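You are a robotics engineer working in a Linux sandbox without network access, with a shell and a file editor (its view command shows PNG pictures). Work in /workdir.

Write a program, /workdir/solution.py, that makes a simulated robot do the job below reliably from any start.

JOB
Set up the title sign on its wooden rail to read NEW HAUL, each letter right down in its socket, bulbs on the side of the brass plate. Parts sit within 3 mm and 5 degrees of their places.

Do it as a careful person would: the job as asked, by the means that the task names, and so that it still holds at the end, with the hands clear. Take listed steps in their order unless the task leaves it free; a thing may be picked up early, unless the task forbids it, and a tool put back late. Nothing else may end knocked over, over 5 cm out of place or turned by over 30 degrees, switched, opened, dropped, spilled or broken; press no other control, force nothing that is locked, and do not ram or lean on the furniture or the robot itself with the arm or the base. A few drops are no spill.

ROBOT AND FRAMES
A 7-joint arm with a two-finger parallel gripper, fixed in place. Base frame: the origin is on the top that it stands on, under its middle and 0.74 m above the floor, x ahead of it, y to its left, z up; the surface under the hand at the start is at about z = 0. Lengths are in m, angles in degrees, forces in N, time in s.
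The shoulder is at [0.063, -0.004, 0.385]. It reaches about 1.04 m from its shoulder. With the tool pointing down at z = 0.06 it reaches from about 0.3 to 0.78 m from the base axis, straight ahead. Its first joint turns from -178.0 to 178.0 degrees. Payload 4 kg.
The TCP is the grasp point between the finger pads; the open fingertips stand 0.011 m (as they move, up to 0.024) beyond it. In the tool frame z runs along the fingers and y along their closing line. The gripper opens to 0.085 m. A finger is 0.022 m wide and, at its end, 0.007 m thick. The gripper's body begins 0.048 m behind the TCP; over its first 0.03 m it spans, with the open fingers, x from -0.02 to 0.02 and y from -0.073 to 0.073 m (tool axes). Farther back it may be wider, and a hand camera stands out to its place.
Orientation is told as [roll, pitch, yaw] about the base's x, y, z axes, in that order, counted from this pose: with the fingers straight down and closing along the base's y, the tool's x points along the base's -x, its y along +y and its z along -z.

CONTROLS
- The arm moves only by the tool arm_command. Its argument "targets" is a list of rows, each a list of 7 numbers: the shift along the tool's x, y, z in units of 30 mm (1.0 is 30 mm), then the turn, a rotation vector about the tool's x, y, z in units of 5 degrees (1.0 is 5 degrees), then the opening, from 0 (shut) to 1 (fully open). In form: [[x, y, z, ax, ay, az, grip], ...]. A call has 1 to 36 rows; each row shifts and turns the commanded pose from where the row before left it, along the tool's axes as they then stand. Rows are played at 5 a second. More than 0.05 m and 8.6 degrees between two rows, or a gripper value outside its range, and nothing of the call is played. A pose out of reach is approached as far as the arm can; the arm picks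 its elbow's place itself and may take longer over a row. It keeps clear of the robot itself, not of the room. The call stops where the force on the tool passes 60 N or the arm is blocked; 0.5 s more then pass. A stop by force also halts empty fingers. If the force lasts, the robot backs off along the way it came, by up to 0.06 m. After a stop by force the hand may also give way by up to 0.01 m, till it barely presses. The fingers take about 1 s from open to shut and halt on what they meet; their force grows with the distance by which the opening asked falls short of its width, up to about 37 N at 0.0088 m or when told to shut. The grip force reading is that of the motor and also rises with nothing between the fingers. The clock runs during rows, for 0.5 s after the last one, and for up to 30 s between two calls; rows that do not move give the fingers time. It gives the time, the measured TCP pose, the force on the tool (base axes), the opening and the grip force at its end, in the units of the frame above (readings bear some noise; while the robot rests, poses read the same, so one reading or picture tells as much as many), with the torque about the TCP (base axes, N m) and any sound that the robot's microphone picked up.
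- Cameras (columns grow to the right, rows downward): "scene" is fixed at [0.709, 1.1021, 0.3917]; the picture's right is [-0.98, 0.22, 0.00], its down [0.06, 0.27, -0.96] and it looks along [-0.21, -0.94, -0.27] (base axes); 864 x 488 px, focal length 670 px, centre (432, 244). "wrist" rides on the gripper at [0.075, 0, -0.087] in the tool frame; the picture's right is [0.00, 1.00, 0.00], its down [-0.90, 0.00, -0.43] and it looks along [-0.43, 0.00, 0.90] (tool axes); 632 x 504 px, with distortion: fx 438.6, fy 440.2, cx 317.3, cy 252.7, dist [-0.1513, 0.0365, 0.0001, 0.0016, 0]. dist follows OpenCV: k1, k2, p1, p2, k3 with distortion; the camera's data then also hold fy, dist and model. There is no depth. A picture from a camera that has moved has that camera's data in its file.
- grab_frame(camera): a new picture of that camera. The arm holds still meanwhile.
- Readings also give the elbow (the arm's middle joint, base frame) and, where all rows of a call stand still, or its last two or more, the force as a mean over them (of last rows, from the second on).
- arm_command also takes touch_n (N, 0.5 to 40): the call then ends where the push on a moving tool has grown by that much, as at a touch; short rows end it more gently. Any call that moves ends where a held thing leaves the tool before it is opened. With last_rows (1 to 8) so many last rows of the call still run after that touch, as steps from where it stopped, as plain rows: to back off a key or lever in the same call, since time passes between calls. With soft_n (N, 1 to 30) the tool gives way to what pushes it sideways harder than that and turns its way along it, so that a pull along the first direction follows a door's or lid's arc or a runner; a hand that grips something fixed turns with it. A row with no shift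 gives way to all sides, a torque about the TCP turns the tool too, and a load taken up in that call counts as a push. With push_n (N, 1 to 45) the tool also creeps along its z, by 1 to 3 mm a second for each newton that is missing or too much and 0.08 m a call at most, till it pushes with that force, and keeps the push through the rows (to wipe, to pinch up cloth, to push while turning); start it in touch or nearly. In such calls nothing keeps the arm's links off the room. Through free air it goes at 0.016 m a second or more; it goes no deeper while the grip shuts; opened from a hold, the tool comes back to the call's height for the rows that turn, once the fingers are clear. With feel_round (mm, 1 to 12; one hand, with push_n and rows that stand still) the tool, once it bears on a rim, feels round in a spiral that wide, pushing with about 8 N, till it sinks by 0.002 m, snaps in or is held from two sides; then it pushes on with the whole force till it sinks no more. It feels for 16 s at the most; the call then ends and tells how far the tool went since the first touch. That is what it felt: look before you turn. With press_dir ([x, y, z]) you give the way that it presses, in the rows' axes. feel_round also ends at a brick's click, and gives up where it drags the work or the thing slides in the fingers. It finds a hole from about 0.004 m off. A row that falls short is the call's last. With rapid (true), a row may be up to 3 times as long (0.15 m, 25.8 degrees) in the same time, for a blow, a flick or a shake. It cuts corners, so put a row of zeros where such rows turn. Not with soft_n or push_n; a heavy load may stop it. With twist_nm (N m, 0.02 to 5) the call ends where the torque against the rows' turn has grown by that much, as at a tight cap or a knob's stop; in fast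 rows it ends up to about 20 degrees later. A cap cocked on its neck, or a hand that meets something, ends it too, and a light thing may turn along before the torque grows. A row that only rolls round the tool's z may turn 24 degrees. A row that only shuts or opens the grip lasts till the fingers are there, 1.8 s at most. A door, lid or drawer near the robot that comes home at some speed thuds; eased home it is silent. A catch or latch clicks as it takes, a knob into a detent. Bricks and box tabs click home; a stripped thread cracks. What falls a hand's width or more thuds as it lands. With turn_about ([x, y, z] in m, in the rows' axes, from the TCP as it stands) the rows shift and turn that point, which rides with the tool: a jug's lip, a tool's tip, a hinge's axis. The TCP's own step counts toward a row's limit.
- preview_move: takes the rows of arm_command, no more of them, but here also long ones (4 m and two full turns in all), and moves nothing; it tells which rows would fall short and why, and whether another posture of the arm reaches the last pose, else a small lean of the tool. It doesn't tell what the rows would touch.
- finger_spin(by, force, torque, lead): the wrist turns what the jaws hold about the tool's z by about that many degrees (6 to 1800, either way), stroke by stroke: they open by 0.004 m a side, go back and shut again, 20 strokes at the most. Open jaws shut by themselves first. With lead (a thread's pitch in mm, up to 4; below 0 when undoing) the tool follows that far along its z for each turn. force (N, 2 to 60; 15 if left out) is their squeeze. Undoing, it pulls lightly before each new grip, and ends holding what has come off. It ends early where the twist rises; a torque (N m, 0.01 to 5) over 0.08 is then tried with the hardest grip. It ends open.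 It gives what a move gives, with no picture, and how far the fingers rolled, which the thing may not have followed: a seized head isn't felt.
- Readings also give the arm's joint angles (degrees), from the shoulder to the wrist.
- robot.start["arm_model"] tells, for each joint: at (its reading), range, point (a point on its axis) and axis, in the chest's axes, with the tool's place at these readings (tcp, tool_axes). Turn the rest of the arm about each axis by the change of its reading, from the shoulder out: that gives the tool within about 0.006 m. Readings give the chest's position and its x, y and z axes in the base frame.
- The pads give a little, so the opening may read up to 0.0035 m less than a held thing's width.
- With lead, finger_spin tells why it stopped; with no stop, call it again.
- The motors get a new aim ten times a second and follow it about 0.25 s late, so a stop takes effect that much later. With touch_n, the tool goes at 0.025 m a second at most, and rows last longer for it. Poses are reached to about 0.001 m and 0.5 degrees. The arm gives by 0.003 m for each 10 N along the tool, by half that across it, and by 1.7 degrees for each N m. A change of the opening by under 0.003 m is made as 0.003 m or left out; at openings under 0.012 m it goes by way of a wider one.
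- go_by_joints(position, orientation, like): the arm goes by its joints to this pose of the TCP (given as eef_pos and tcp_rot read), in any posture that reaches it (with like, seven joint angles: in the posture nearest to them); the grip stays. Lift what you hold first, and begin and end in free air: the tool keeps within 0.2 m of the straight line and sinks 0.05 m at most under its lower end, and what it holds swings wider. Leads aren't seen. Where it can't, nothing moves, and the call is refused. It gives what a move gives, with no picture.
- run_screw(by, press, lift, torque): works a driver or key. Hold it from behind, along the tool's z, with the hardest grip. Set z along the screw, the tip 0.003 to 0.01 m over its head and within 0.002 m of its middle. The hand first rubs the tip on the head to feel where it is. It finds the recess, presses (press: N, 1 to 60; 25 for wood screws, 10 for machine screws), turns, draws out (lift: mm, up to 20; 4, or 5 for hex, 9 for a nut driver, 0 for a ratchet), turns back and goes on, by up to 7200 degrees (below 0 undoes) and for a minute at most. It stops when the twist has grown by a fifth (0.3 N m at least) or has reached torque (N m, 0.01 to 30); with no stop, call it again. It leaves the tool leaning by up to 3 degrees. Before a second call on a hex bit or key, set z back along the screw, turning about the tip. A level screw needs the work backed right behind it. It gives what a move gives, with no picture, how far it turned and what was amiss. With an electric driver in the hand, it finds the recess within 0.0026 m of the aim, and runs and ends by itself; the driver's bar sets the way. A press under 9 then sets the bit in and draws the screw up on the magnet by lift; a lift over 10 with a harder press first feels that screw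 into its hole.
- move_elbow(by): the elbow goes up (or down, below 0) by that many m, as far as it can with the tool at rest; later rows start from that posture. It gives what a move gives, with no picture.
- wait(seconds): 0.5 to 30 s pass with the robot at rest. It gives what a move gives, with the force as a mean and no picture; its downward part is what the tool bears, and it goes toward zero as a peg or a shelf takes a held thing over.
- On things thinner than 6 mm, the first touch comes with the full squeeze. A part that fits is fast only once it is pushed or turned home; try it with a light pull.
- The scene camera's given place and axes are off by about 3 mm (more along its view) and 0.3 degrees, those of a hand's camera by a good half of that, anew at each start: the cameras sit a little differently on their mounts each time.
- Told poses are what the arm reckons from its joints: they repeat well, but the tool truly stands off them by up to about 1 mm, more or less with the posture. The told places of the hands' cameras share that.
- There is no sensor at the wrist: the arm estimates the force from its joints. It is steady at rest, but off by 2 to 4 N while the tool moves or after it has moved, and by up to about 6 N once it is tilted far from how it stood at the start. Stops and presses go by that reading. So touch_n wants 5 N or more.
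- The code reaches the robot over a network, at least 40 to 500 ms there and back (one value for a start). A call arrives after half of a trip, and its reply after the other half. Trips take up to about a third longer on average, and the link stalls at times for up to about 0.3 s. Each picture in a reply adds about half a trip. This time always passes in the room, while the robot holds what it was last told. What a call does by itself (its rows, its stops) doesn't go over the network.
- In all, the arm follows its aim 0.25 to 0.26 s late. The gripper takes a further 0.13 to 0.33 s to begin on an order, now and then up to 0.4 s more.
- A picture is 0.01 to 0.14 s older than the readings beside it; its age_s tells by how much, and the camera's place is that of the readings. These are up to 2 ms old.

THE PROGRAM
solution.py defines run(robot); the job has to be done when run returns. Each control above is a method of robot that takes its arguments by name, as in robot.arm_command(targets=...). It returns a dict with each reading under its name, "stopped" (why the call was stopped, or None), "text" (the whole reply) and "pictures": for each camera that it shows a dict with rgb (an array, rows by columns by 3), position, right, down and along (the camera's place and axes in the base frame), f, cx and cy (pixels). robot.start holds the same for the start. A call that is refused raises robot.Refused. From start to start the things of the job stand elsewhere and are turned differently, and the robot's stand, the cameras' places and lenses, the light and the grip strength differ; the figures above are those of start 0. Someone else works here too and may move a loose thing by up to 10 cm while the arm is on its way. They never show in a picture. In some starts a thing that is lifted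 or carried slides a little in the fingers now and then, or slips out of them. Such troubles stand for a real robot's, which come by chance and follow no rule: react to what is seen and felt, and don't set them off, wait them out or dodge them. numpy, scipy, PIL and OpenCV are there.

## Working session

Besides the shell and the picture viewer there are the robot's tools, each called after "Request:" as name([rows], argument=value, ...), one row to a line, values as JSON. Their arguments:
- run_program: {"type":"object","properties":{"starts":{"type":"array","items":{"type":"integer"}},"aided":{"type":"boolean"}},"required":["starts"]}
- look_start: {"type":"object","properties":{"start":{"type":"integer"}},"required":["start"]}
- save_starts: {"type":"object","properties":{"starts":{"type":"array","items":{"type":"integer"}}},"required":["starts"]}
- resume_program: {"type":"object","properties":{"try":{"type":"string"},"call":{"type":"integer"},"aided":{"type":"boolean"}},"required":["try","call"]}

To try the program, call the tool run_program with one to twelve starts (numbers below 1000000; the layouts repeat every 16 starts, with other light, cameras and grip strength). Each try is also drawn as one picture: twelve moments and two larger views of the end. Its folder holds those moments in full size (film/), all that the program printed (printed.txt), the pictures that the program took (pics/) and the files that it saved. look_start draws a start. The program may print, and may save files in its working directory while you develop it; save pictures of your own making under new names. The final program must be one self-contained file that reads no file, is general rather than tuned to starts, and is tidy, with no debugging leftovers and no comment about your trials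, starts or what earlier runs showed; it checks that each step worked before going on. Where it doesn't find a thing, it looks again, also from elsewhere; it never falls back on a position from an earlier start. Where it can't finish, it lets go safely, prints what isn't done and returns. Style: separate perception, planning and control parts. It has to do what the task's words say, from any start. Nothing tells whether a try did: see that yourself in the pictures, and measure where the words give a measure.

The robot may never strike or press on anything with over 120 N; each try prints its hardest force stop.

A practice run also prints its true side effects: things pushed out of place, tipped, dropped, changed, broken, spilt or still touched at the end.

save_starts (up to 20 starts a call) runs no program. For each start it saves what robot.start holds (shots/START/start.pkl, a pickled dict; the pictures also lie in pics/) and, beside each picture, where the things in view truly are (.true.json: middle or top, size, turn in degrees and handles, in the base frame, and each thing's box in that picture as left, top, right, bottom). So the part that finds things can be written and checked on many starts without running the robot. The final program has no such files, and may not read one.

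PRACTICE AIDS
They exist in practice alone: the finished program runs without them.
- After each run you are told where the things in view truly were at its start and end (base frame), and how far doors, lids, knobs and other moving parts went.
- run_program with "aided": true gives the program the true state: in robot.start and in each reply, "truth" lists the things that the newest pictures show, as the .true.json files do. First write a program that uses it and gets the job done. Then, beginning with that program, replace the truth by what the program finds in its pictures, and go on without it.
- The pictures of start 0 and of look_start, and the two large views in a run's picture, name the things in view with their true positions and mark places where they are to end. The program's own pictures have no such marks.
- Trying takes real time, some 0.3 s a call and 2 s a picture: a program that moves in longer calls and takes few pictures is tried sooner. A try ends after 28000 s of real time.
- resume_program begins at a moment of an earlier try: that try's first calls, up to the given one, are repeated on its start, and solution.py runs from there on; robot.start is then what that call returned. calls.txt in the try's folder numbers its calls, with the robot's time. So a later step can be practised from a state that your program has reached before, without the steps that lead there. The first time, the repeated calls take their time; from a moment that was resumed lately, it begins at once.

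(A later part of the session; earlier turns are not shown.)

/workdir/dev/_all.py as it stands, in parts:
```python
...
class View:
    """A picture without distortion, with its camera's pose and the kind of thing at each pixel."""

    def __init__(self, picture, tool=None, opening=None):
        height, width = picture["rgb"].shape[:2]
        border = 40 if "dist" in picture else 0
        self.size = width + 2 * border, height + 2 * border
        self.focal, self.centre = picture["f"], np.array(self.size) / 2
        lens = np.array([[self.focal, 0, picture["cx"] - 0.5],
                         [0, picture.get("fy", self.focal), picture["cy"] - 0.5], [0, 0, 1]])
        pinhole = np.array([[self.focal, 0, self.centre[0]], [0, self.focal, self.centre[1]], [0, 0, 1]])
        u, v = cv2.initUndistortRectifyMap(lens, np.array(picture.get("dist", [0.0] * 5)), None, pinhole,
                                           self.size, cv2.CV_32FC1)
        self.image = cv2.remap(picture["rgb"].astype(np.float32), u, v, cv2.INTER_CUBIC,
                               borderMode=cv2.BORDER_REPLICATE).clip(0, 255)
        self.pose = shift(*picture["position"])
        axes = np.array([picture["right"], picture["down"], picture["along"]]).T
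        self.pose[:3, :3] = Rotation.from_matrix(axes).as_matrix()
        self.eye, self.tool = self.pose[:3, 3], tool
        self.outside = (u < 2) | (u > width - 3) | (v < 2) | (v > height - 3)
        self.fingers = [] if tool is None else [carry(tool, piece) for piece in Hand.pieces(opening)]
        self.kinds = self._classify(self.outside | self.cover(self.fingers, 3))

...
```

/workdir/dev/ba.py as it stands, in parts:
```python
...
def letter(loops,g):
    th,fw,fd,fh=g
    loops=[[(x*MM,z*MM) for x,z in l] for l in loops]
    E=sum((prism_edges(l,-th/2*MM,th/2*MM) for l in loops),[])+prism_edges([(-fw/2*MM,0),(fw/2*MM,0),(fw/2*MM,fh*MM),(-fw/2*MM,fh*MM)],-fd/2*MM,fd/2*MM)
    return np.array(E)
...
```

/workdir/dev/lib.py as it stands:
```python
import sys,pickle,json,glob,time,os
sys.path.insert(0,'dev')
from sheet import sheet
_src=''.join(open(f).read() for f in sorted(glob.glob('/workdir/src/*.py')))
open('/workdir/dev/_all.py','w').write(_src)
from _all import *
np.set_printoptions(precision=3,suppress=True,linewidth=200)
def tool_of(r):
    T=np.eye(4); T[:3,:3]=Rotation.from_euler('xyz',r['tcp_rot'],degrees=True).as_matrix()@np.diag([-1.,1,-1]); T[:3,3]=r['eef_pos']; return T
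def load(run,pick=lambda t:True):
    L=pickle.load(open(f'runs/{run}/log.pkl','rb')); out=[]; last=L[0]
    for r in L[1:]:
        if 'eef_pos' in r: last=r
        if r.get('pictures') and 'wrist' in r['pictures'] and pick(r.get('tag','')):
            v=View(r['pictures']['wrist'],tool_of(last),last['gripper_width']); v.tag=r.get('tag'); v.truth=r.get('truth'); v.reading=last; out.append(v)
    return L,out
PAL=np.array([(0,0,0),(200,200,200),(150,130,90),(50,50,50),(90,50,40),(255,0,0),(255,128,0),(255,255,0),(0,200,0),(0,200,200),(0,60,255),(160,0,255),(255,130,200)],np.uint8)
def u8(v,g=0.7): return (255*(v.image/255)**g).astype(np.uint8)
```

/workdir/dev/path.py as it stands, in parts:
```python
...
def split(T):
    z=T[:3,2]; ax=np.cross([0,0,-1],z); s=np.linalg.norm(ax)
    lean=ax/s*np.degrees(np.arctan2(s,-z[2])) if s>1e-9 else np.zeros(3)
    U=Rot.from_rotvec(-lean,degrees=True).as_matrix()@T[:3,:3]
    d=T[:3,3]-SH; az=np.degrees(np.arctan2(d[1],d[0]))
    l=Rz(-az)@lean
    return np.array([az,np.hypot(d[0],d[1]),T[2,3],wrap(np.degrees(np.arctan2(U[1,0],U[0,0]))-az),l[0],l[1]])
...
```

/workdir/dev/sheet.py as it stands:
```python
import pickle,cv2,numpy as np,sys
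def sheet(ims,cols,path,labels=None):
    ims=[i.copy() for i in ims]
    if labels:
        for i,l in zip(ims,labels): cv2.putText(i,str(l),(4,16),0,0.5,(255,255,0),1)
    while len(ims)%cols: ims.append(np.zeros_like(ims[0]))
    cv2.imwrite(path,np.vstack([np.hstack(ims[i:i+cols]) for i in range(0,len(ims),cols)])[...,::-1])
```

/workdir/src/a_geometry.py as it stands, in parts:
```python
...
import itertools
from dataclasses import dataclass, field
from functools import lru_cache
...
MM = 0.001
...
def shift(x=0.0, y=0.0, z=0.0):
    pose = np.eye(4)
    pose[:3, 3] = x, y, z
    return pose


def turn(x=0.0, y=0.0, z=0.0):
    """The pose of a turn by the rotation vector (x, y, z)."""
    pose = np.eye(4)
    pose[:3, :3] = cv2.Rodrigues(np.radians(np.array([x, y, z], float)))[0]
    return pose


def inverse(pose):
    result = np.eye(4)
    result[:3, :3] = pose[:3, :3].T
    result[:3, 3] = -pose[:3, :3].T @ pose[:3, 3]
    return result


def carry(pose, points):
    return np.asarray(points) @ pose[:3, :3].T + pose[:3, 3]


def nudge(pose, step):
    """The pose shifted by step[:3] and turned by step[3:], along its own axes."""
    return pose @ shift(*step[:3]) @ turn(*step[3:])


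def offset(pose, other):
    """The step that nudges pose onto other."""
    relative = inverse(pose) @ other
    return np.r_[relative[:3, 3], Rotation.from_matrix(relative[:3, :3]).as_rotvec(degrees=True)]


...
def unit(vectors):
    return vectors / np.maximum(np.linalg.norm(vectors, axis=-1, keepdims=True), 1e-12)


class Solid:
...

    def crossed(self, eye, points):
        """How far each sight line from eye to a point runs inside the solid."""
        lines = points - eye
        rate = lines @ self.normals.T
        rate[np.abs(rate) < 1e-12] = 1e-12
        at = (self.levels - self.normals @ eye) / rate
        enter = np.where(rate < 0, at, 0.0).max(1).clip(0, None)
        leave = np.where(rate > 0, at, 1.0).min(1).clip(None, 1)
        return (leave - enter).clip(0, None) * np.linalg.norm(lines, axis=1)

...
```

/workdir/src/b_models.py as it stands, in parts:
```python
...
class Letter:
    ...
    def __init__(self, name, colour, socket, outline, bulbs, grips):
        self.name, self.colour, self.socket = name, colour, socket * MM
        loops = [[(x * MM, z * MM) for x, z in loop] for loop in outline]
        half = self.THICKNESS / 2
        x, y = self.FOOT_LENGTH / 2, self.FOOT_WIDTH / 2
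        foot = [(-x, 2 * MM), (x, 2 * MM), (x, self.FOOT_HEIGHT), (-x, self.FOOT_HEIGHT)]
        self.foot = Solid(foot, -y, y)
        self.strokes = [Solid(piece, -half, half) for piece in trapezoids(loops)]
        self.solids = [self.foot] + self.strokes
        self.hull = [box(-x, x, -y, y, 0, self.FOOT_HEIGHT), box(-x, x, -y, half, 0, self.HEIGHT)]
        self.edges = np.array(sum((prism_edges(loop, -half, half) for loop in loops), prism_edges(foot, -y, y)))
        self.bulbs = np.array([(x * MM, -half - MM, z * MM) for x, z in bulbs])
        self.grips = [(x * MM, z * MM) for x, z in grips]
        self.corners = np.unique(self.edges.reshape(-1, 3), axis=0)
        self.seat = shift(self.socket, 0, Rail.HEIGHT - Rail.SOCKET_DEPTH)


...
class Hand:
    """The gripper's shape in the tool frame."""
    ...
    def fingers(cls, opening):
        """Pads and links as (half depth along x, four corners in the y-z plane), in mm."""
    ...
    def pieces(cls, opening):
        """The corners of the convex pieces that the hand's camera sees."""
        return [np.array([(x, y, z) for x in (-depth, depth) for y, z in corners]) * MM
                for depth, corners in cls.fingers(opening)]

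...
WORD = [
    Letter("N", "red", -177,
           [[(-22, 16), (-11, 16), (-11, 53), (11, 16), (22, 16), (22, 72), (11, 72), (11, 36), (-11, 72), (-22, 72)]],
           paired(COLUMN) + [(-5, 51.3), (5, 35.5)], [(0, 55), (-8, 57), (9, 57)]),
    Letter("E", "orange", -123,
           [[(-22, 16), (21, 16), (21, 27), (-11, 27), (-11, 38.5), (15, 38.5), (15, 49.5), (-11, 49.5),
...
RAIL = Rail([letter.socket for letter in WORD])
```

View /workdir/v/a.png

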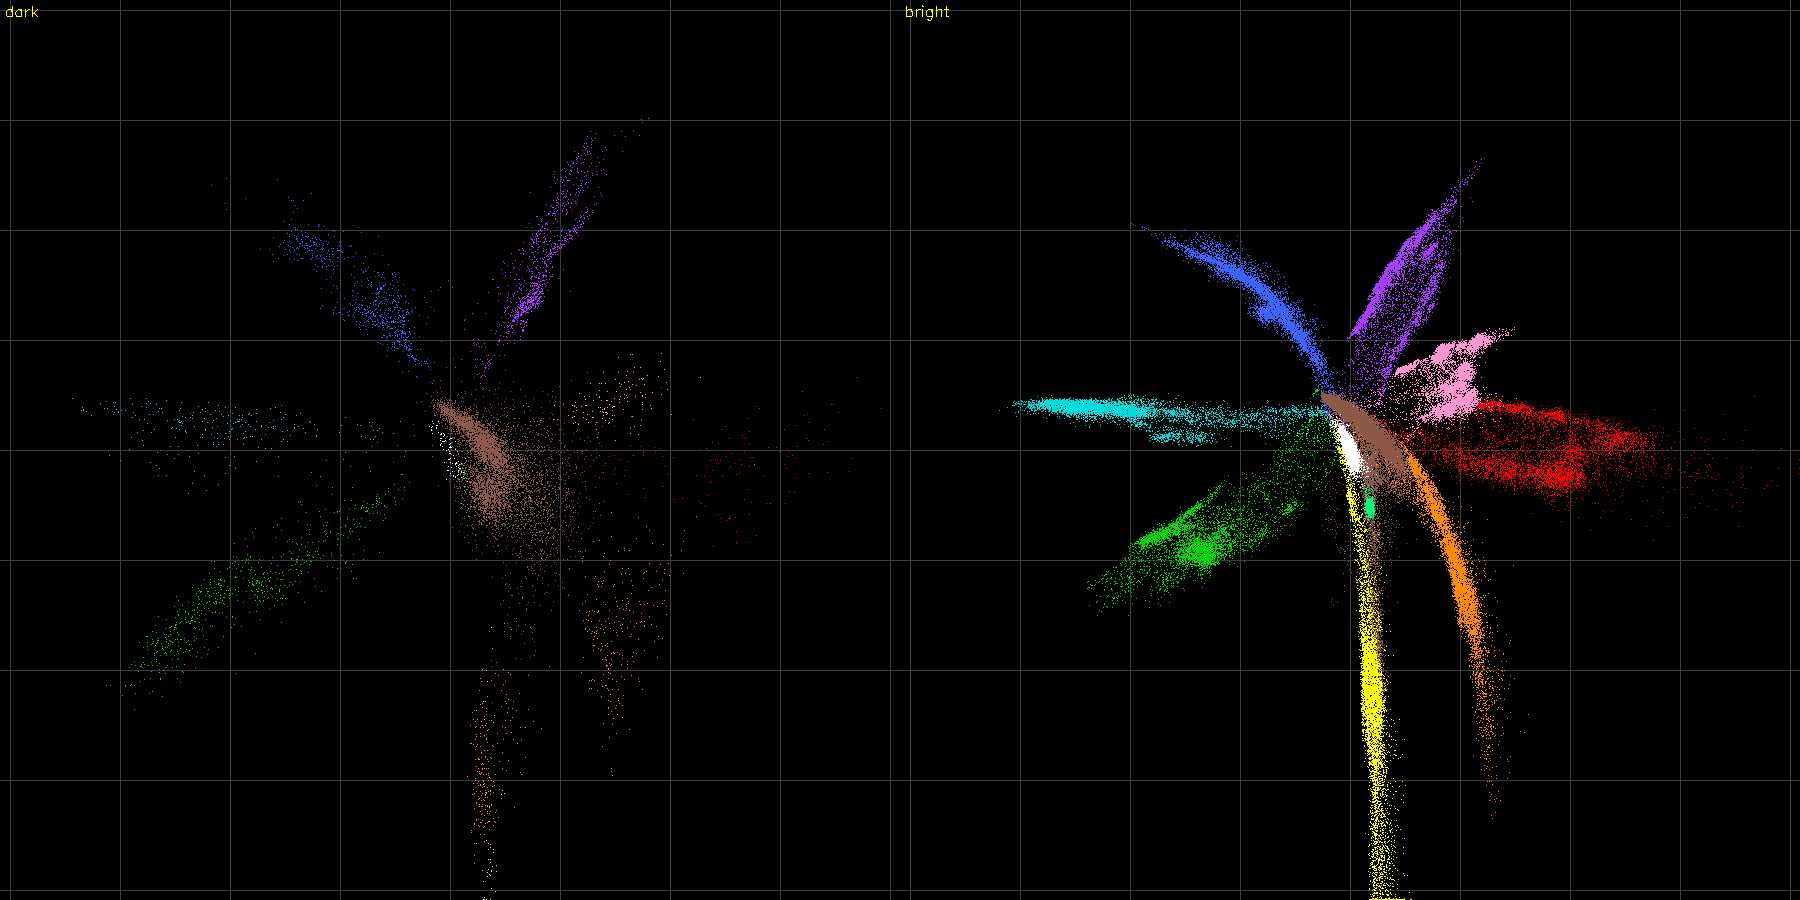

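```bash
cd /workdir && cat > src/c_perception.py <<'E'


# ======================================================================================
# Perception: pictures
# ======================================================================================

# Colours are told by their tint, log(red / green) and log(blue / green), counted from the table's.
TABLE_TINT = np.array([0.14, -0.28])
TINTS = {
    "wood": [(-0.06, 0.2), (0.14, 0.18), (0.35, 0), (0.6, -0.3), (0.3, -0.5), (0.13, -0.2), (0.04, 0)],
    "table": [(-0.1, 0.13), (-0.03, 0.13), (0.05, 0.02), (0.1, -0.08), (0.08, -0.17), (-0.02, -0.17)],
    "red": [(0.38, 0.05), (0.62, 0.14), (0.62, 0.28), (3, 0.3), (3, -0.8), (0.9, -0.35), (0.45, -0.08)],
    "orange": [(0.24, -0.03), (0.33, 0), (0.75, -0.5), (1.2, -3), (0.45, -3), (0.31, -0.5)],
    "yellow": [(-0.05, -0.4), (0.18, -0.4), (0.35, -3), (-0.1, -3)],
    "green": [(-0.28, 0), (-0.15, -0.15), (-1.5, -3), (-3, -1.1)],
    "teal": [(-0.35, 0.05), (-0.35, 0.27), (-3, 0.55), (-3, -0.45)],
    "blue": [(-0.1, 0.47), (-0.3, 0.37), (-3, 1.2), (-1.5, 2.5), (-0.15, 0.9)],
    "purple": [(-0.02, 0.45), (0.16, 0.3), (0.4, 0.58), (1.2, 1.6), (1.2, 3), (0.2, 1.6)],
    "pink": [(0.2, 0.2), (0.38, 0.09), (0.6, 0.16), (0.6, 0.3), (0.9, 0.5), (0.8, 0.7), (0.25, 0.4)],
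}
KINDS = ["hidden", "other", "dark"] + list(TINTS)
HIDDEN, OTHER, DARK, WOOD, TABLE = range(5)
TINT_CHART = np.full((601, 601), OTHER, np.uint8)
for kind, outline in TINTS.items():
    cv2.fillPoly(TINT_CHART, [np.int32(np.array(outline) * 100 + 300.5)], KINDS.index(kind))


class View:
    """A picture without distortion, with its camera's pose and the kind of thing at each pixel."""

    def __init__(self, picture, tool=None, opening=None):
        height, width = picture["rgb"].shape[:2]
        border = 40 if "dist" in picture else 0
        self.size = width + 2 * border, height + 2 * border
        self.focal, self.centre = picture["f"], np.array(self.size) / 2
        lens = np.array([[self.focal, 0, picture["cx"] - 0.5],
                         [0, picture.get("fy", self.focal), picture["cy"] - 0.5], [0, 0, 1]])
        self.pinhole = np.array([[self.focal, 0, self.centre[0]], [0, self.focal, self.centre[1]], [0, 0, 1]])
        u, v = cv2.initUndistortRectifyMap(lens, np.array(picture.get("dist", [0.0] * 5)), None, self.pinhole,
                                           self.size, cv2.CV_32FC1)
        self.image = cv2.remap(picture["rgb"].astype(np.float32), u, v, cv2.INTER_CUBIC,
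                               borderMode=cv2.BORDER_REPLICATE).clip(0, 255)
        self.pose = shift(*picture["position"])
        axes = np.array([picture["right"], picture["down"], picture["along"]]).T
        self.pose[:3, :3] = Rotation.from_matrix(axes).as_matrix()
        self.eye, self.tool = self.pose[:3, 3], tool
        self.outside = (u < 2) | (u > width - 3) | (v < 2) | (v > height - 3)
        self.hidden = self.outside if tool is None else self.outside | self.cover(carry(tool, Hand.pieces(opening)), 3)
        self.bare_kinds, self.level = self._classify()
        self.kinds = np.where(self.hidden, HIDDEN, self.bare_kinds).astype(np.uint8)

    def _classify(self):
        smooth = cv2.GaussianBlur(self.image, (0, 0), 0.9) + 3
        tint, value = np.log(smooth[..., [0, 2]] / smooth[..., [1]]), smooth.max(2)
        table_tint, level = TABLE_TINT, 140.0
        for reach in (0.14, 0.08):
            alike = (np.abs(tint - table_tint).max(2) < reach) & (value > 70) & ~self.hidden
            if alike.mean() > 0.05:
                table_tint, level = np.median(tint[alike], 0), np.median(value[alike])
        tint, value = tint - table_tint, value / level
        cell = np.int32(tint.clip(-2.9, 2.9) * 100 + 300.5)
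        kinds = TINT_CHART[cell[..., 1], cell[..., 0]]
        reddish = (kinds == KINDS.index("red")) | (kinds == KINDS.index("orange"))
        kinds[reddish & (value < 0.6) & (np.linalg.norm(tint, axis=2) < 0.7)] = WOOD
        kinds[(kinds == WOOD) & (value > 0.9)] = OTHER
        kinds[value < np.choose(kinds.clip(WOOD - 1, TABLE + 1) - WOOD + 1, (0.4, 0.18, 0.3, 0.13))] = DARK
        kinds[self.outside] = HIDDEN
        return kinds, level

    def project(self, points):
        local = carry(inverse(self.pose), points)
        return self.centre + self.focal * local[..., :2] / np.maximum(local[..., 2:], 5 * MM)

    def scale(self, point):
        """Pixels per m at a point."""
        return self.focal / max((point - self.eye) @ self.pose[:3, 2], 5 * MM)

    def ground(self, pixel, z):
        """Where a pixel's sight line comes down to the height z."""
        ray = self.pose[:3, :3] @ np.r_[(pixel - self.centre) / self.focal, 1]
        return self.eye + ray * (z - self.eye[2]) / min(ray[2], -1e-3)

    def cover(self, pieces, grow=0):
        """The pixels that convex pieces, given by their corners, cover."""
        mask = paint(np.zeros(self.size[::-1], np.uint8), self.project(pieces))
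        return cv2.dilate(mask, np.ones((2 * grow + 1, 2 * grow + 1), np.uint8)).astype(bool)

    def read(self, layer, pixels, beyond=0):
        """A layer's values at the given pixels."""
        column, row = np.moveaxis(np.rint(pixels).astype(int), -1, 0)
        inside = (column >= 0) & (column < self.size[0]) & (row >= 0) & (row < self.size[1])
        return np.where(inside, layer[row.clip(0, self.size[1] - 1), column.clip(0, self.size[0] - 1)], beyond)

    def from_above(self, layer, grid, z):
        """A layer as it lies on a grid at the height z."""
        plane = np.array([[grid.cell, 0, grid.corner[0]], [0, grid.cell, grid.corner[1]], [0, 0, z], [0, 0, 1]])
        mapping = self.pinhole @ (inverse(self.pose) @ plane)[:3]
        result = cv2.warpPerspective(layer, mapping, (grid.count, grid.count), flags=cv2.INTER_NEAREST | cv2.WARP_INVERSE_MAP)
        steps = np.arange(grid.count)
        return result * (mapping[2, 0] * steps + mapping[2, 1] * steps[:, None] + mapping[2, 2] > 0.02)


class Grid:
    """Square cells over the table; rows run along y and columns along x."""

    def __init__(self, centre, side, cell):
        self.cell, self.count = cell, int(side / cell)
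        self.corner = np.asarray(centre[:2]) - side / 2

    def index(self, points):
        return (np.asarray(points)[..., :2] - self.corner) / self.cell

    def point(self, row, column):
        return self.corner + self.cell * np.array([column, row])


def paint(canvas, outlines, value=1):
    """Fills the convex hull of each set of pixels."""
    for outline in np.int32(np.clip(outlines, -9999, 9999) * 16):
        cv2.fillConvexPoly(canvas, cv2.convexHull(outline), value, cv2.LINE_8, 4)
    return canvas


# ======================================================================================
# Perception: fitting a part's edges to pictures
# ======================================================================================

class Trace:
    """Points on the edges of a part that a view shows, and the picture's contrast across each."""
    STEP = 0.5

    def __init__(self, view, part, pose, reach, screens, held):
        ends = view.project(carry(pose, part.edges))
        lengths = np.linalg.norm(ends[:, 1] - ends[:, 0], axis=1)
        counts = np.where(lengths < 7, 0, ((lengths - 4) // 4).clip(1, 60)).astype(int)
        edge = np.repeat(np.arange(len(counts)), counts)
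        place = (np.arange(len(edge)) - np.repeat(counts.cumsum() - counts, counts) + 0.5) / counts[edge]
        place = (3 + place * (lengths[edge] - 6)) / lengths[edge]
        points = part.edges[edge, 0] + (part.edges[edge, 1] - part.edges[edge, 0]) * place[:, None]
        along = unit(ends[:, 1] - ends[:, 0])[edge]
        across = np.c_[-along[:, 1], along[:, 0]]
        pixels = view.project(carry(pose, points))
        keep = in_sight(view, part, pose, points, screens)
        for side in (-3, 3):
            keep &= ~view.read(view.outside if held else view.hidden, pixels + side * across, True)
        keep[keep] = self._alone(pixels[keep], along[keep], across[keep])
        self.view, self.reach = view, reach
        self.points, self.pixels, self.across = points[keep], pixels[keep], across[keep]
        self.offsets = np.arange(-reach - 2, reach + 2.01, self.STEP)
        self.contrast = self._profile(along[keep])

    @staticmethod
    def _alone(pixels, along, across):
        """Which points have no parallel edge so near that the two blur into one."""
        i, j = cKDTree(pixels).query_pairs(5, output_type="ndarray").T
        gap = np.abs(((pixels[i] - pixels[j]) * across[i]).sum(1))
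        crowded = (gap > 0.05) & (gap < 3.5) & (np.abs((along[i] * along[j]).sum(1)) > 0.9)
        return ~np.isin(np.arange(len(pixels)), np.r_[i[crowded], j[crowded]])

    def _profile(self, along):
        if not len(along):
            return np.zeros((0, len(self.offsets)))
        spots = (self.pixels[:, None, None] + self.across[:, None, None] * self.offsets[:, None, None]
                 + along[:, None, None] * np.arange(-2, 3)[:, None]).astype(np.float32).reshape(len(along), -1, 2)
        values = cv2.remap(self.view.image, spots, None, cv2.INTER_LINEAR, borderMode=cv2.BORDER_REPLICATE)
        values = values.reshape(len(along), -1, 5, 3).mean(2)
        return np.linalg.norm(ndimage.gaussian_filter1d(values, 1.4, axis=1, order=1), axis=2) / self.STEP

    def matches(self):
        """How far across each point the picture's edge lies, and how plain it is, from 0 to 1."""
        left, middle, right = self.contrast[:, :-2], self.contrast[:, 1:-1], self.contrast[:, 2:]
        offsets = self.offsets[1:-1]
        merit = middle * ((middle > left) & (middle >= right) & (middle > 2) & (np.abs(offsets) <= self.reach))
        best = np.arange(len(merit)), (merit * np.exp(-0.85 * (offsets / self.reach) ** 2)).argmax(1)
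        bend = np.minimum(left[best] - 2 * middle[best] + right[best], -1e-6)
        fine = (0.5 * (left[best] - right[best]) / bend).clip(-1, 1)
        return offsets[best[1]] + self.STEP * fine, (merit[best] / 6).clip(0, 1)

    def moved(self, pose):
        """How far across each point would lie with the part at another pose."""
        return ((self.view.project(carry(pose, self.points)) - self.pixels) * self.across).sum(1)

    def rates(self, pose):
        """Pixels across each point for a unit of each kind of nudge."""
        steps = np.diag([0.1 * MM] * 3 + [0.1] * 3)
        return np.array([(self.moved(nudge(pose, step)) - self.moved(pose)) / step.sum() for step in steps]).T


def in_sight(view, part, pose, points, screens=()):
    """Which points of a part neither it nor the screens, (part, pose) pairs, hide."""
    eye = carry(inverse(pose), view.eye)
    seen = sum(solid.crossed(eye, points) for solid in part.solids) < 0.2 * MM
    for screen, screen_pose in screens:
        into = inverse(screen_pose)
        for solid in screen.hull:
            seen &= solid.crossed(carry(into, view.eye), carry(into @ pose, points), 1.5 * MM) == 0
    return seen


def slide_edges(part, pose, views, steps, screens=(), held=False):
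    """Of many nudges, takes the one that lays the part's edges on the most contrast."""
    merit = np.zeros(len(steps))
    for view in views:
        trace = Trace(view, part, pose, 40, screens, held)
        if len(trace.points):
            peaks = trace.contrast - ndimage.uniform_filter1d(trace.contrast, 17, axis=1)
            peaks = ndimage.gaussian_filter1d(peaks.clip(0, 4), 2, axis=1)
            cells = np.rint((steps @ trace.rates(pose).T - trace.offsets[0]) / trace.STEP).astype(int)
            merit += peaks[np.arange(len(peaks)), cells.clip(0, len(trace.offsets) - 1)].sum(1)
    return nudge(pose, steps[merit.argmax()])


def fit_edges(part, pose, views, spread, screens=(), held=False, reaches=(5, 4, 3, 2, 2)):
    """Fits a pose to the pictures; spread tells how far each kind of nudge may be needed.

    Gives the pose and the share of the edge points in sight that lie on a picture's edge.
    """
    first, stiffness, support = pose, np.diag(1 / np.square(spread)), 0.0
    for reach in reaches:
        traces = [trace for trace in (Trace(view, part, pose, reach, screens, held) for view in views) if len(trace.points)]
        if not traces:
            return pose, 0.0
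        gaps, plain = np.concatenate([trace.matches() for trace in traces], axis=1)
        rates, step = np.concatenate([trace.rates(pose) for trace in traces]), np.zeros(6)
        for width in (reach / 2, reach / 3, reach / 4):
            weights = plain / (1 + ((gaps - rates @ step) / width) ** 2) / width ** 2 / 4
            step = np.linalg.solve(rates.T @ (rates * weights[:, None]) + stiffness,
                                   rates.T @ (weights * gaps) + stiffness @ offset(pose, first))
        pose = nudge(pose, step)
        support = np.sum((np.abs(gaps - rates @ step) < 1) & (plain > 0)) / max(len(gaps), 30)
    return pose, support


def spread_of(x, y, z, roll, pitch, yaw):
    return np.array([x * MM, y * MM, z * MM, roll, pitch, yaw])


def steps_of(*ranges):
    """All nudges from six lists of values, in mm and degrees."""
    return np.array(list(itertools.product(*ranges))) * spread_of(1, 1, 1, 1, 1, 1)


STANDING = spread_of(10, 10, 1.5, 0.3, 0.3, 15)
ANYHOW = spread_of(8, 8, 8, 10, 10, 10)
E
python - <<'E'
s=open('/workdir/src/a_geometry.py').read()
s=s.replace('''    def crossed(self, eye, points):
        """How far each sight line from eye to a point runs inside the solid."""''','''    def crossed(self, eye, points, margin=0.0):
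        """How far each sight line from eye to a point runs inside the solid, grown by a margin."""''').replace("at = (self.levels - self.normals @ eye) / rate","at = (self.levels + margin - self.normals @ eye) / rate")
open('/workdir/src/a_geometry.py','w').write(s)
s=open('/workdir/src/b_models.py').read()
s=s.replace('''        return [np.array([(x, y, z) for x in (-depth, depth) for y, z in corners]) * MM
                for depth, corners in cls.fingers(opening)]''','''        return np.array([[(x, y, z) for x in (-depth, depth) for y, z in corners]
                         for depth, corners in cls.fingers(opening)]) * MM''')
s=s.replace("        self.solids = [self.foot] + self.strokes\n","        self.solids = [self.foot] + self.strokes\n        self.pieces = np.array([solid.corners for solid in self.solids])\n")
open('/workdir/src/b_models.py','w').write(s)
E
cat > src/d_parts.py <<'E'


# ======================================================================================
# Perception: letters
# ======================================================================================

UPRIGHT = [turn(z=yaw) for yaw in range(0, 360, 6)]
FACES_DOWN = [np.eye(4), turn(x=90), turn(x=-90), turn(y=90), turn(y=-90), turn(x=180)]
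FALLEN = [turn(z=yaw) @ face for yaw in range(0, 360, 10) for face in FACES_DOWN]
LEANING = [turn(z=yaw) @ lean @ face for yaw in range(0, 360, 15) for face in FACES_DOWN
           for lean in (turn(x=-28), turn(x=28), turn(y=-28), turn(y=28))]


def resting(letter, point, attitude, z=0.0):
    """The pose with this attitude, its middle over the point and its lowest corner at the height z."""
    pose = shift(*point[:2]) @ attitude @ shift(*-letter.MIDDLE)
    return shift(z=z - carry(pose, letter.hull[0].corners.tolist() + letter.corners.tolist())[:, 2].min()) @ pose


def is_upright(pose, within=6.0):
    return pose[2, 2] > np.cos(np.radians(within))


class Patch:
    """The part of a view round a point, scored for holding a letter's body or its foot."""
    DENSITY, RADIUS, SPAN = 0.7 / MM, 42, 20

    def __init__(self, view, letter, point, held=False):
        self.view, self.letter = view, letter
        self.zoom = self.DENSITY / view.scale(point)
        self.middle = view.project(point)
        self.half = self.RADIUS + self.SPAN
        body, foot = np.zeros((2, len(KINDS)), np.float32)
        body[[OTHER, DARK, WOOD, TABLE]] = -0.3, -0.5, -0.7, -1.0
        foot[[OTHER, DARK, WOOD, TABLE]] = -0.1, 0.5, -0.1, -0.6
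        body[TABLE + 1:], foot[KINDS.index(letter.colour)] = -0.15, -0.1
        body[KINDS.index(letter.colour)] = 1.0
        steps = (np.arange(4 * self.half + 2) - 2 * self.half - 0.5) / 2 / self.zoom
        kinds = view.read(view.bare_kinds if held else view.kinds, self.middle + np.stack(np.meshgrid(steps, steps), -1))
        side = 2 * self.half + 1
        self.scores = cv2.resize(np.dstack([body[kinds], foot[kinds]]), (side, side), interpolation=cv2.INTER_AREA)
        self.scores /= (self.DENSITY * 40 * MM) ** 2
        self.empty = not (kinds != HIDDEN).any()

    def drawing(self, pose, radius):
        outlines = (self.view.project(carry(pose, self.letter.pieces)) - self.middle) * self.zoom + radius
        canvas = np.zeros((2 * radius + 1, 2 * radius + 1), np.uint8)
        layers = [(outlines[:1], 2), (outlines[1:], 1)]
        over_foot = carry(inverse(pose), self.view.eye)[2] > self.letter.FOOT_HEIGHT
        for shapes, value in layers if over_foot else layers[::-1]:
            paint(canvas, shapes, value)
        return np.dstack([canvas == 1, canvas == 2]).astype(np.float32)

    def score(self, pose):
        return float((self.drawing(pose, self.half) * self.scores).sum())

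    def shifted_scores(self, pose, shifts):
        """The scores of a pose after each of many small shifts."""
        table = cv2.matchTemplate(self.scores, self.drawing(pose, self.RADIUS), cv2.TM_CCORR)
        middle = carry(pose, self.letter.MIDDLE)
        cells = (self.view.project(middle + shifts) - self.view.project(middle)) * self.zoom + self.SPAN
        return ndimage.map_coordinates(table, cells.T[::-1], order=1, mode="nearest")


def colour_spots(view, letter, z=0.04):
    """Points at the height z behind the patches of a letter's colour, the most letter-sized first."""
    mask = cv2.morphologyEx(np.uint8(view.kinds == KINDS.index(letter.colour)), cv2.MORPH_OPEN, np.ones((2, 2), np.uint8))
    _, _, stats, centres = cv2.connectedComponentsWithStats(cv2.morphologyEx(mask, cv2.MORPH_CLOSE, np.ones((5, 5), np.uint8)))
    spots = []
    for area, pixel in zip(stats[1:, cv2.CC_STAT_AREA], centres[1:]):
        point = view.ground(pixel, z)
        size = area / (view.scale(point) * 40 * MM) ** 2
        if 0.15 < size < 3 and area > 40 and np.hypot(*point[:2]) < 1.1:
            spots.append((min(size, 1.0), point))
    return sorted(spots, key=lambda spot: -spot[0])


def match_outlines(letter, views, point, attitudes, heights):
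    """Poses near a point that explain the views' colours, the best first."""
    patches = [patch for patch in (Patch(view, letter, point) for view in views) if not patch.empty]
    across = np.arange(-24, 25, 2) * MM
    shifts = np.array(list(itertools.product(across, across, heights)))
    ranking = []
    for attitude in attitudes:
        pose = resting(letter, point, attitude)
        scores = sum((patch.shifted_scores(pose, shifts) for patch in patches), np.zeros(len(shifts)))
        ranking.append((scores.max(), shift(*shifts[scores.argmax()]) @ pose))
    return [pose for _, pose in sorted(ranking, key=lambda entry: -entry[0])]


def climb_outline(letter, pose, views, steps, held=False):
    """Nudges a pose about the letter's middle while that explains the views' colours better."""
    patches = [Patch(view, letter, carry(pose, letter.MIDDLE), held) for view in views]
    centre = shift(*letter.MIDDLE)
    best = sum(patch.score(pose) for patch in patches)
    for size in (2, 2, 2, 1, 1, 1, 0.5, 0.5):
        for step in np.diag(steps * size)[steps > 0]:
            for way in (1, -1):
                trial = nudge(pose @ centre, way * step) @ inverse(centre)
                score = sum(patch.score(trial) for patch in patches)
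                if score > best:
                    best, pose = score, trial
    return pose


def agreement(letter, pose, views, screens=(), held=False):
    """How well outline and colour overlap in the views, from 0 to 1, and how much of it they show."""
    common = either = shown = 0.0
    for view in views:
        kinds = view.bare_kinds if held else view.kinds
        pieces, middle = carry(pose, letter.pieces[1:]), carry(pose, letter.MIDDLE)
        scale, coloured = view.scale(middle), kinds == KINDS.index(letter.colour)
        slack = max(1, round(scale * MM))
        body, wide = view.cover(pieces), view.cover(pieces, slack)
        core = cv2.erode(np.uint8(body), np.ones((2 * slack + 1,) * 2, np.uint8)).astype(bool) & (kinds != HIDDEN)
        nearer = [carry(other_pose, other.pieces) for other, other_pose in screens if other is not RAIL
                  and np.linalg.norm(carry(other_pose, other.MIDDLE) - view.eye) < np.linalg.norm(middle - view.eye)]
        if nearer:
            core &= ~view.cover(np.concatenate(nearer), slack)
        bulbs = view.project(carry(pose, letter.bulbs[in_sight(view, letter, pose, letter.bulbs)]))
        for bulb in bulbs:
            core = cv2.circle(np.uint8(core), np.int32(bulb + 0.5), round(scale * letter.BULB_RADIUS) + 1, 0, -1).astype(bool)
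        blobs = cv2.connectedComponents(np.uint8(coloured))[1]
        spilt = np.isin(blobs, np.unique(blobs[core & coloured])) & ~wide
        unit_area = (scale * 40 * MM) ** 2
        common += np.sum(core & coloured) / unit_area
        either += (core.sum() + spilt.sum()) / unit_area
        shown += core.sum() / unit_area
    return common / max(either, 1e-6), shown


def bulb_evidence(letter, pose, views, screens=()):
    """Above 0 where bulbs show as this pose has them, below 0 where they should and don't."""
    evidence = 0.0
    for view in views:
        facing = -unit(carry(inverse(pose), view.eye) - letter.MIDDLE)[1]
        if facing < 0.15:
            continue
        scale = view.scale(carry(pose, letter.MIDDLE))
        pale = cv2.GaussianBlur(view.image.min(2), (0, 0), max(0.6, 0.7 * scale * MM)) / view.level
        pixels = view.project(carry(pose, letter.bulbs))
        inner = cv2.erode(np.uint8(view.cover(carry(pose, letter.pieces))), np.ones((5, 5), np.uint8)).astype(bool)
        usable = in_sight(view, letter, pose, letter.bulbs, screens) & view.read(inner & ~view.hidden, pixels, False)
        angles = np.radians(range(0, 360, 45))
        round_about = view.read(pale, pixels[:, None] + np.c_[np.cos(angles), np.sin(angles)] * (scale * 3.6 * MM + 1))
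        contrast = view.read(pale, pixels) - np.percentile(round_about, 40, axis=1)
        evidence += min(1.0, facing / 0.35) * ((contrast[usable] - 0.035) / 0.035).clip(-1, 1).sum()
    return evidence


@dataclass
class Sighting:
    pose: np.ndarray
    overlap: float
    shown: float
    support: float
    bulbs: float = 0.0

    @property
    def merit(self):
        return self.overlap + 0.5 * self.support + 0.1 * np.tanh(self.bulbs / 6)

    @property
    def good(self):
        return self.overlap > 0.85 and self.support > 0.4 and self.shown > 0.25


def confirm_letter(letter, pose, views, spread, screens=(), held=False):
    """Fits a pose that is about right and tells how well the views bear it out."""
    pose, support = fit_edges(letter, pose, views, spread, screens, held)
    return Sighting(pose, *agreement(letter, pose, views, screens, held), support)


def settle_front(letter, sighting, views, spread, screens):
    """Of a sighting and the same with front and back changed, the one that bulbs and outline favour."""
    pair = [sighting, confirm_letter(letter, sighting.pose @ turn(z=180), views, spread, screens)]
    lead = np.subtract(*[bulb_evidence(letter, each.pose, views, screens) for each in pair])
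    lead += 40 * (pair[0].overlap - pair[1].overlap)
    return replace(pair[int(lead < 0)], bulbs=abs(lead))


def find_letter(letter, views, screens=(), fallen=False):
    """Searches the views for a letter that stands or, if asked, lies or leans. Gives the best sighting."""
    points = []
    for _, point in sorted((spot for view in views for spot in colour_spots(view, letter, 0.025 if fallen else 0.045)),
                           key=lambda spot: -spot[0]):
        if all(np.linalg.norm(point - other) > 25 * MM for other in points):
            points.append(point)
    if fallen:
        trials = [pose for point in points[:3] for attitudes in (FALLEN, LEANING)
                  for pose in match_outlines(letter, views, point, attitudes, np.arange(0, 31, 6) * MM)[:4]]
        trials = [climb_outline(letter, pose, views, spread_of(1.5, 1.5, 1.5, 4, 4, 4)) for pose in trials]
    else:
        trials = [match_outlines(letter, views, point, UPRIGHT, [0.0])[0] for point in points[:5]]
    spread = ANYHOW if fallen else STANDING
    sightings = [confirm_letter(letter, pose, views, spread, screens) for pose in trials]
    if not sightings:
        return None
    best = max(sightings, key=lambda sighting: sighting.merit * min(1.0, sighting.shown / 0.4))
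    return settle_front(letter, best, views, spread, screens)
E
sed -i 's/from dataclasses import dataclass, field/from dataclasses import dataclass, field, replace/' src/a_geometry.py
cat >> dev/lib.py <<'E'
LET={l.colour:l for l in WORD}
def true_poses(truth):
    o={}
    for t in truth:
        n=t['name'].split()[0]
        if 'sign letter' in t['name']: o[n]=shift(t['centre'][0],t['centre'][1],t['centre'][2]-0.036)@turn(z=t['yaw'])
        if t['name']=='sign rail': o['rail']=shift(*t['centre'][:2])@turn(z=t['yaw'])
    return o
def draw(v,items,im=None,z=1):
    im=cv2.resize(u8(v),None,fx=z,fy=z,interpolation=cv2.INTER_CUBIC) if im is None else im
    for part,pose in items:
        e=part.edges; s=np.linspace(0,1,40 if part is not RAIL else 150)[:,None,None]; X=(e[:,0]+(e[:,1]-e[:,0])*s).reshape(-1,3)
        X=X[in_sight(v,part,pose,X)]; uv=np.rint((v.project(carry(pose,X))+.5)*z-.5).astype(int)
        ok=(uv>=0).all(1)&(uv[:,0]<im.shape[1])&(uv[:,1]<im.shape[0]); im[uv[ok,1],uv[ok,0]]=(255,255,255)
        if part is not RAIL:
            for b in (v.project(carry(pose,part.bulbs[in_sight(v,part,pose,part.bulbs)]))+.5)*z-.5: cv2.circle(im,np.int32(b+.5),1,(255,0,255),-1)
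    return im
E
cat > dev/t3.py <<'E'
from lib import *
for s in (0,1,8,9,13,15):
    L,V=load(f'009_start{s}'); T={}
    for v in V: T.update(true_poses(v.truth))
    for l in WORD:
        t=time.time(); g=find_letter(l,V); o=offset(T[l.colour],g.pose)
        print(s,l.name,(o*[1e3,1e3,1e3,1,1,1]).round(1),'ov %.2f shown %.2f sup %.2f bulbs %.1f'%(g.overlap,g.shown,g.support,g.bulbs),'%.1fs'%(time.time()-t))
E
python dev/t3.py
```

```text
0 N [-0.1  0.4 -0.   0.2  0.1  0.2] ov 0.87 shown 1.80 sup 0.87 bulbs 14.6 0.4s
0 E [-0.2  0.   0.1 -0.1 -0.   0. ] ov 0.86 shown 2.60 sup 0.91 bulbs 10.6 0.8s
0 W [-0.3  0.1  0.2  0.2  0.1 -0.2] ov 0.97 shown 1.51 sup 0.94 bulbs 15.9 0.6s
0 H [ 0.6  0.8  0.3 -0.2 -0.2 -0.9] ov 1.00 shown 2.11 sup 0.97 bulbs 8.7 0.5s
0 A [-0.  -0.3 -0.3 -0.1 -0.  -1.9] ov 1.00 shown 1.45 sup 0.95 bulbs 0.0 0.5s
0 U [0.4 0.4 0.5 0.4 0.1 0.8] ov 0.83 shown 2.14 sup 0.88 bulbs 15.7 0.7s
0 L [ 0.1 -0.1  0.5  0.  -0.  -0.3] ov 0.92 shown 1.53 sup 0.88 bulbs 20.2 0.3s
1 N [ 2.1 -1.8 -0.7 -0.1  0.  -0.2] ov 0.81 shown 1.90 sup 0.92 bulbs 19.1 0.3s
1 E [ 0.8 -0.4 -1.  -0.1 -0.   0.5] ov 0.86 shown 1.77 sup 0.85 bulbs 12.5 0.6s
1 W [-0.6 -0.3 -0.1  0.  -0.  -0.5] ov 0.98 shown 2.42 sup 0.61 bulbs 2.0 0.7s
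1 H [ 0.1 -1.  -0.8  0.1 -0.  -0.9] ov 0.97 shown 1.62 sup 0.68 bulbs 16.9 0.5s
1 A [-1.9 -0.5  0.1  0.   0.   1.6] ov 0.97 shown 1.83 sup 0.76 bulbs 9.2 0.5s
1 U [ 0.6 -1.4 -1.5  0.1 -0.  -0.2] ov 0.94 shown 1.62 sup 0.80 bulbs 10.4 0.7s
1 L [-0.6  1.1 -0.   0.  -0.   0.6] ov 0.97 shown 1.73 sup 0.81 bulbs 12.2 0.6s
8 N [ 2.9  1.  -2.8  0.2  0.  -0.3] ov 0.73 shown 2.11 sup 0.92 bulbs 9.6 0.4s
8 E [  -0.6   -0.1   -3.6    0.     0.3 -179.7] ov 0.84 shown 1.76 sup 0.83 bulbs 0.9 0.6s
8 W [ 3.1  1.8 -5.3 -0.2 -0.1  0.2] ov 0.99 shown 1.60 sup 0.96 bulbs 17.0 0.7s
8 H [ 2.7  4.  -5.  -0.1 -0.  -0.2] ov 0.99 shown 1.87 sup 0.94 bulbs 15.5 0.6s
8 A [ -1.8   1.8  -2.7   0.1  -0.1 179.6] ov 0.99 shown 1.21 sup 0.87 bulbs 2.3 0.8s
8 U [-0.1 -0.5 -4.9  0.1  0.1 -0.8] ov 0.90 shown 2.40 sup 0.95 bulbs 5.7 0.9s
8 L [ 0.1  1.2 -3.5  0.1 -0.1  0.7] ov 0.98 shown 1.81 sup 0.86 bulbs 18.0 0.6s
9 N [ 0.1  0.7  0.9  0.1 -0.   5.4] ov 0.64 shown 1.62 sup 0.74 bulbs 11.9 0.3s
9 E [ 0.1  0.9  1.2  0.1 -0.   1.6] ov 0.74 shown 1.81 sup 0.88 bulbs 10.1 0.6s
9 W [ 1.6  2.   3.9 -0.3 -0.   0. ] ov 0.99 shown 2.50 sup 0.87 bulbs 6.2 0.5s
9 H [-1.5  0.4  0.6 -0.2  0.   1. ] ov 0.92 shown 2.28 sup 0.87 bulbs 9.9 0.6s
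9 A [-2.4  3.5  2.5 -0.1 -0.1 -0.8] ov 0.99 shown 1.78 sup 0.78 bulbs 3.0 0.6s
9 U [ 1.   2.2  3.1 -0.1  0.2 -0.1] ov 0.92 shown 1.86 sup 0.89 bulbs 7.0 0.7s
9 L [ 0.9 -1.7  1.7  0.   0.   2.7] ov 0.92 shown 1.90 sup 0.78 bulbs 20.6 0.3s
13 N [ 1.2  0.5 -0.6 -0.  -0.1 -0.4] ov 0.72 shown 2.24 sup 0.79 bulbs 14.7 0.3s
13 E [-1.4 -1.9 -2.6  0.1  0.  -2.3] ov 0.90 shown 2.23 sup 0.65 bulbs 6.5 0.7s
13 W [ 1.   1.8 -0.6 -0.  -0.1 -2.9] ov 0.87 shown 2.18 sup 0.55 bulbs 15.3 0.7s
13 H [  -3.6    1.    -2.7   -0.     0.1 -179.9] ov 0.97 shown 1.80 sup 0.83 bulbs 2.0 0.5s
13 A [ 0.5 -1.3  1.1 -0.   0.1 -0.8] ov 0.81 shown 1.19 sup 0.72 bulbs 9.8 0.6s
13 U [ 2.4 -0.  -0.2  0.1 -0.   0. ] ov 0.85 shown 2.20 sup 0.83 bulbs 5.4 0.8s
13 L [ 1.3 -2.4 -0.2 -0.  -0.   0.7] ov 0.87 shown 2.02 sup 0.61 bulbs 17.1 0.3s
15 N [-1.6  1.8 -1.7  0.  -0.  -0.4] ov 0.70 shown 1.90 sup 0.82 bulbs 28.6 0.4s
15 E [ 1.9 -0.6 -1.2  0.   0.  -0.5] ov 0.91 shown 1.78 sup 0.77 bulbs 11.4 0.7s
15 W [ 0.9 -0.7 -1.7  0.  -0.1  0.3] ov 0.98 shown 2.30 sup 0.86 bulbs 10.1 0.5s
15 H [-1.1  0.6 -0.1  0.   0.  -1. ] ov 0.98 shown 1.64 sup 0.78 bulbs 9.3 0.4s
15 A [ 1.  -1.3 -0.6  0.1 -0.   2.4] ov 0.96 shown 1.36 sup 0.72 bulbs 21.4 0.5s
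15 U [ 2.4 -0.7 -0.4 -0.1  0.1 -0.2] ov 0.87 shown 2.55 sup 0.78 bulbs 11.9 0.8s
15 L [-0.6  0.9 -1.5 -0.   0.   0.4] ov 0.96 shown 1.11 sup 0.95 bulbs 30.6 0.3s
```

```bash
cd /workdir && cat > dev/t4.py <<'E'
from lib import *
def crop(v,l,pose,z=5,r=45):
    c=np.int32(v.project(carry(pose,l.MIDDLE))); im=draw(v,[(l,pose)],z=z); k=cv2.resize(PAL2[v.kinds],None,fx=z,fy=z,interpolation=cv2.INTER_NEAREST)
    raw=cv2.resize(u8(v),None,fx=z,fy=z,interpolation=cv2.INTER_CUBIC)
    f=lambda a: cv2.getRectSubPix(a,(2*r*z//2*1+0,2*r*z//2),tuple(map(float,c*z))) if 0 else cv2.getRectSubPix(a,(r*z*3//2,r*z*3//2),tuple(map(float,c*z)))
    return [f(raw),f(im),f(k)]
PAL2=np.array([(0,0,0),(200,200,200),(50,50,50),(90,50,40),(150,130,90),(255,0,0),(255,128,0),(255,255,0),(0,200,0),(0,200,200),(0,60,255),(160,0,255),(255,130,200)],np.uint8)
ims=[]
for s,c in ((9,'red'),(8,'orange'),(8,'teal'),(13,'green'),(0,'teal')):
    L,V=load(f'009_start{s}'); l=LET[c]; g=find_letter(l,V)
    for v in V: ims+=crop(v,l,g.pose,z=4)
sheet(ims,9,'v/a.png')
E
python dev/t4.py
```

```text
(no output)
```

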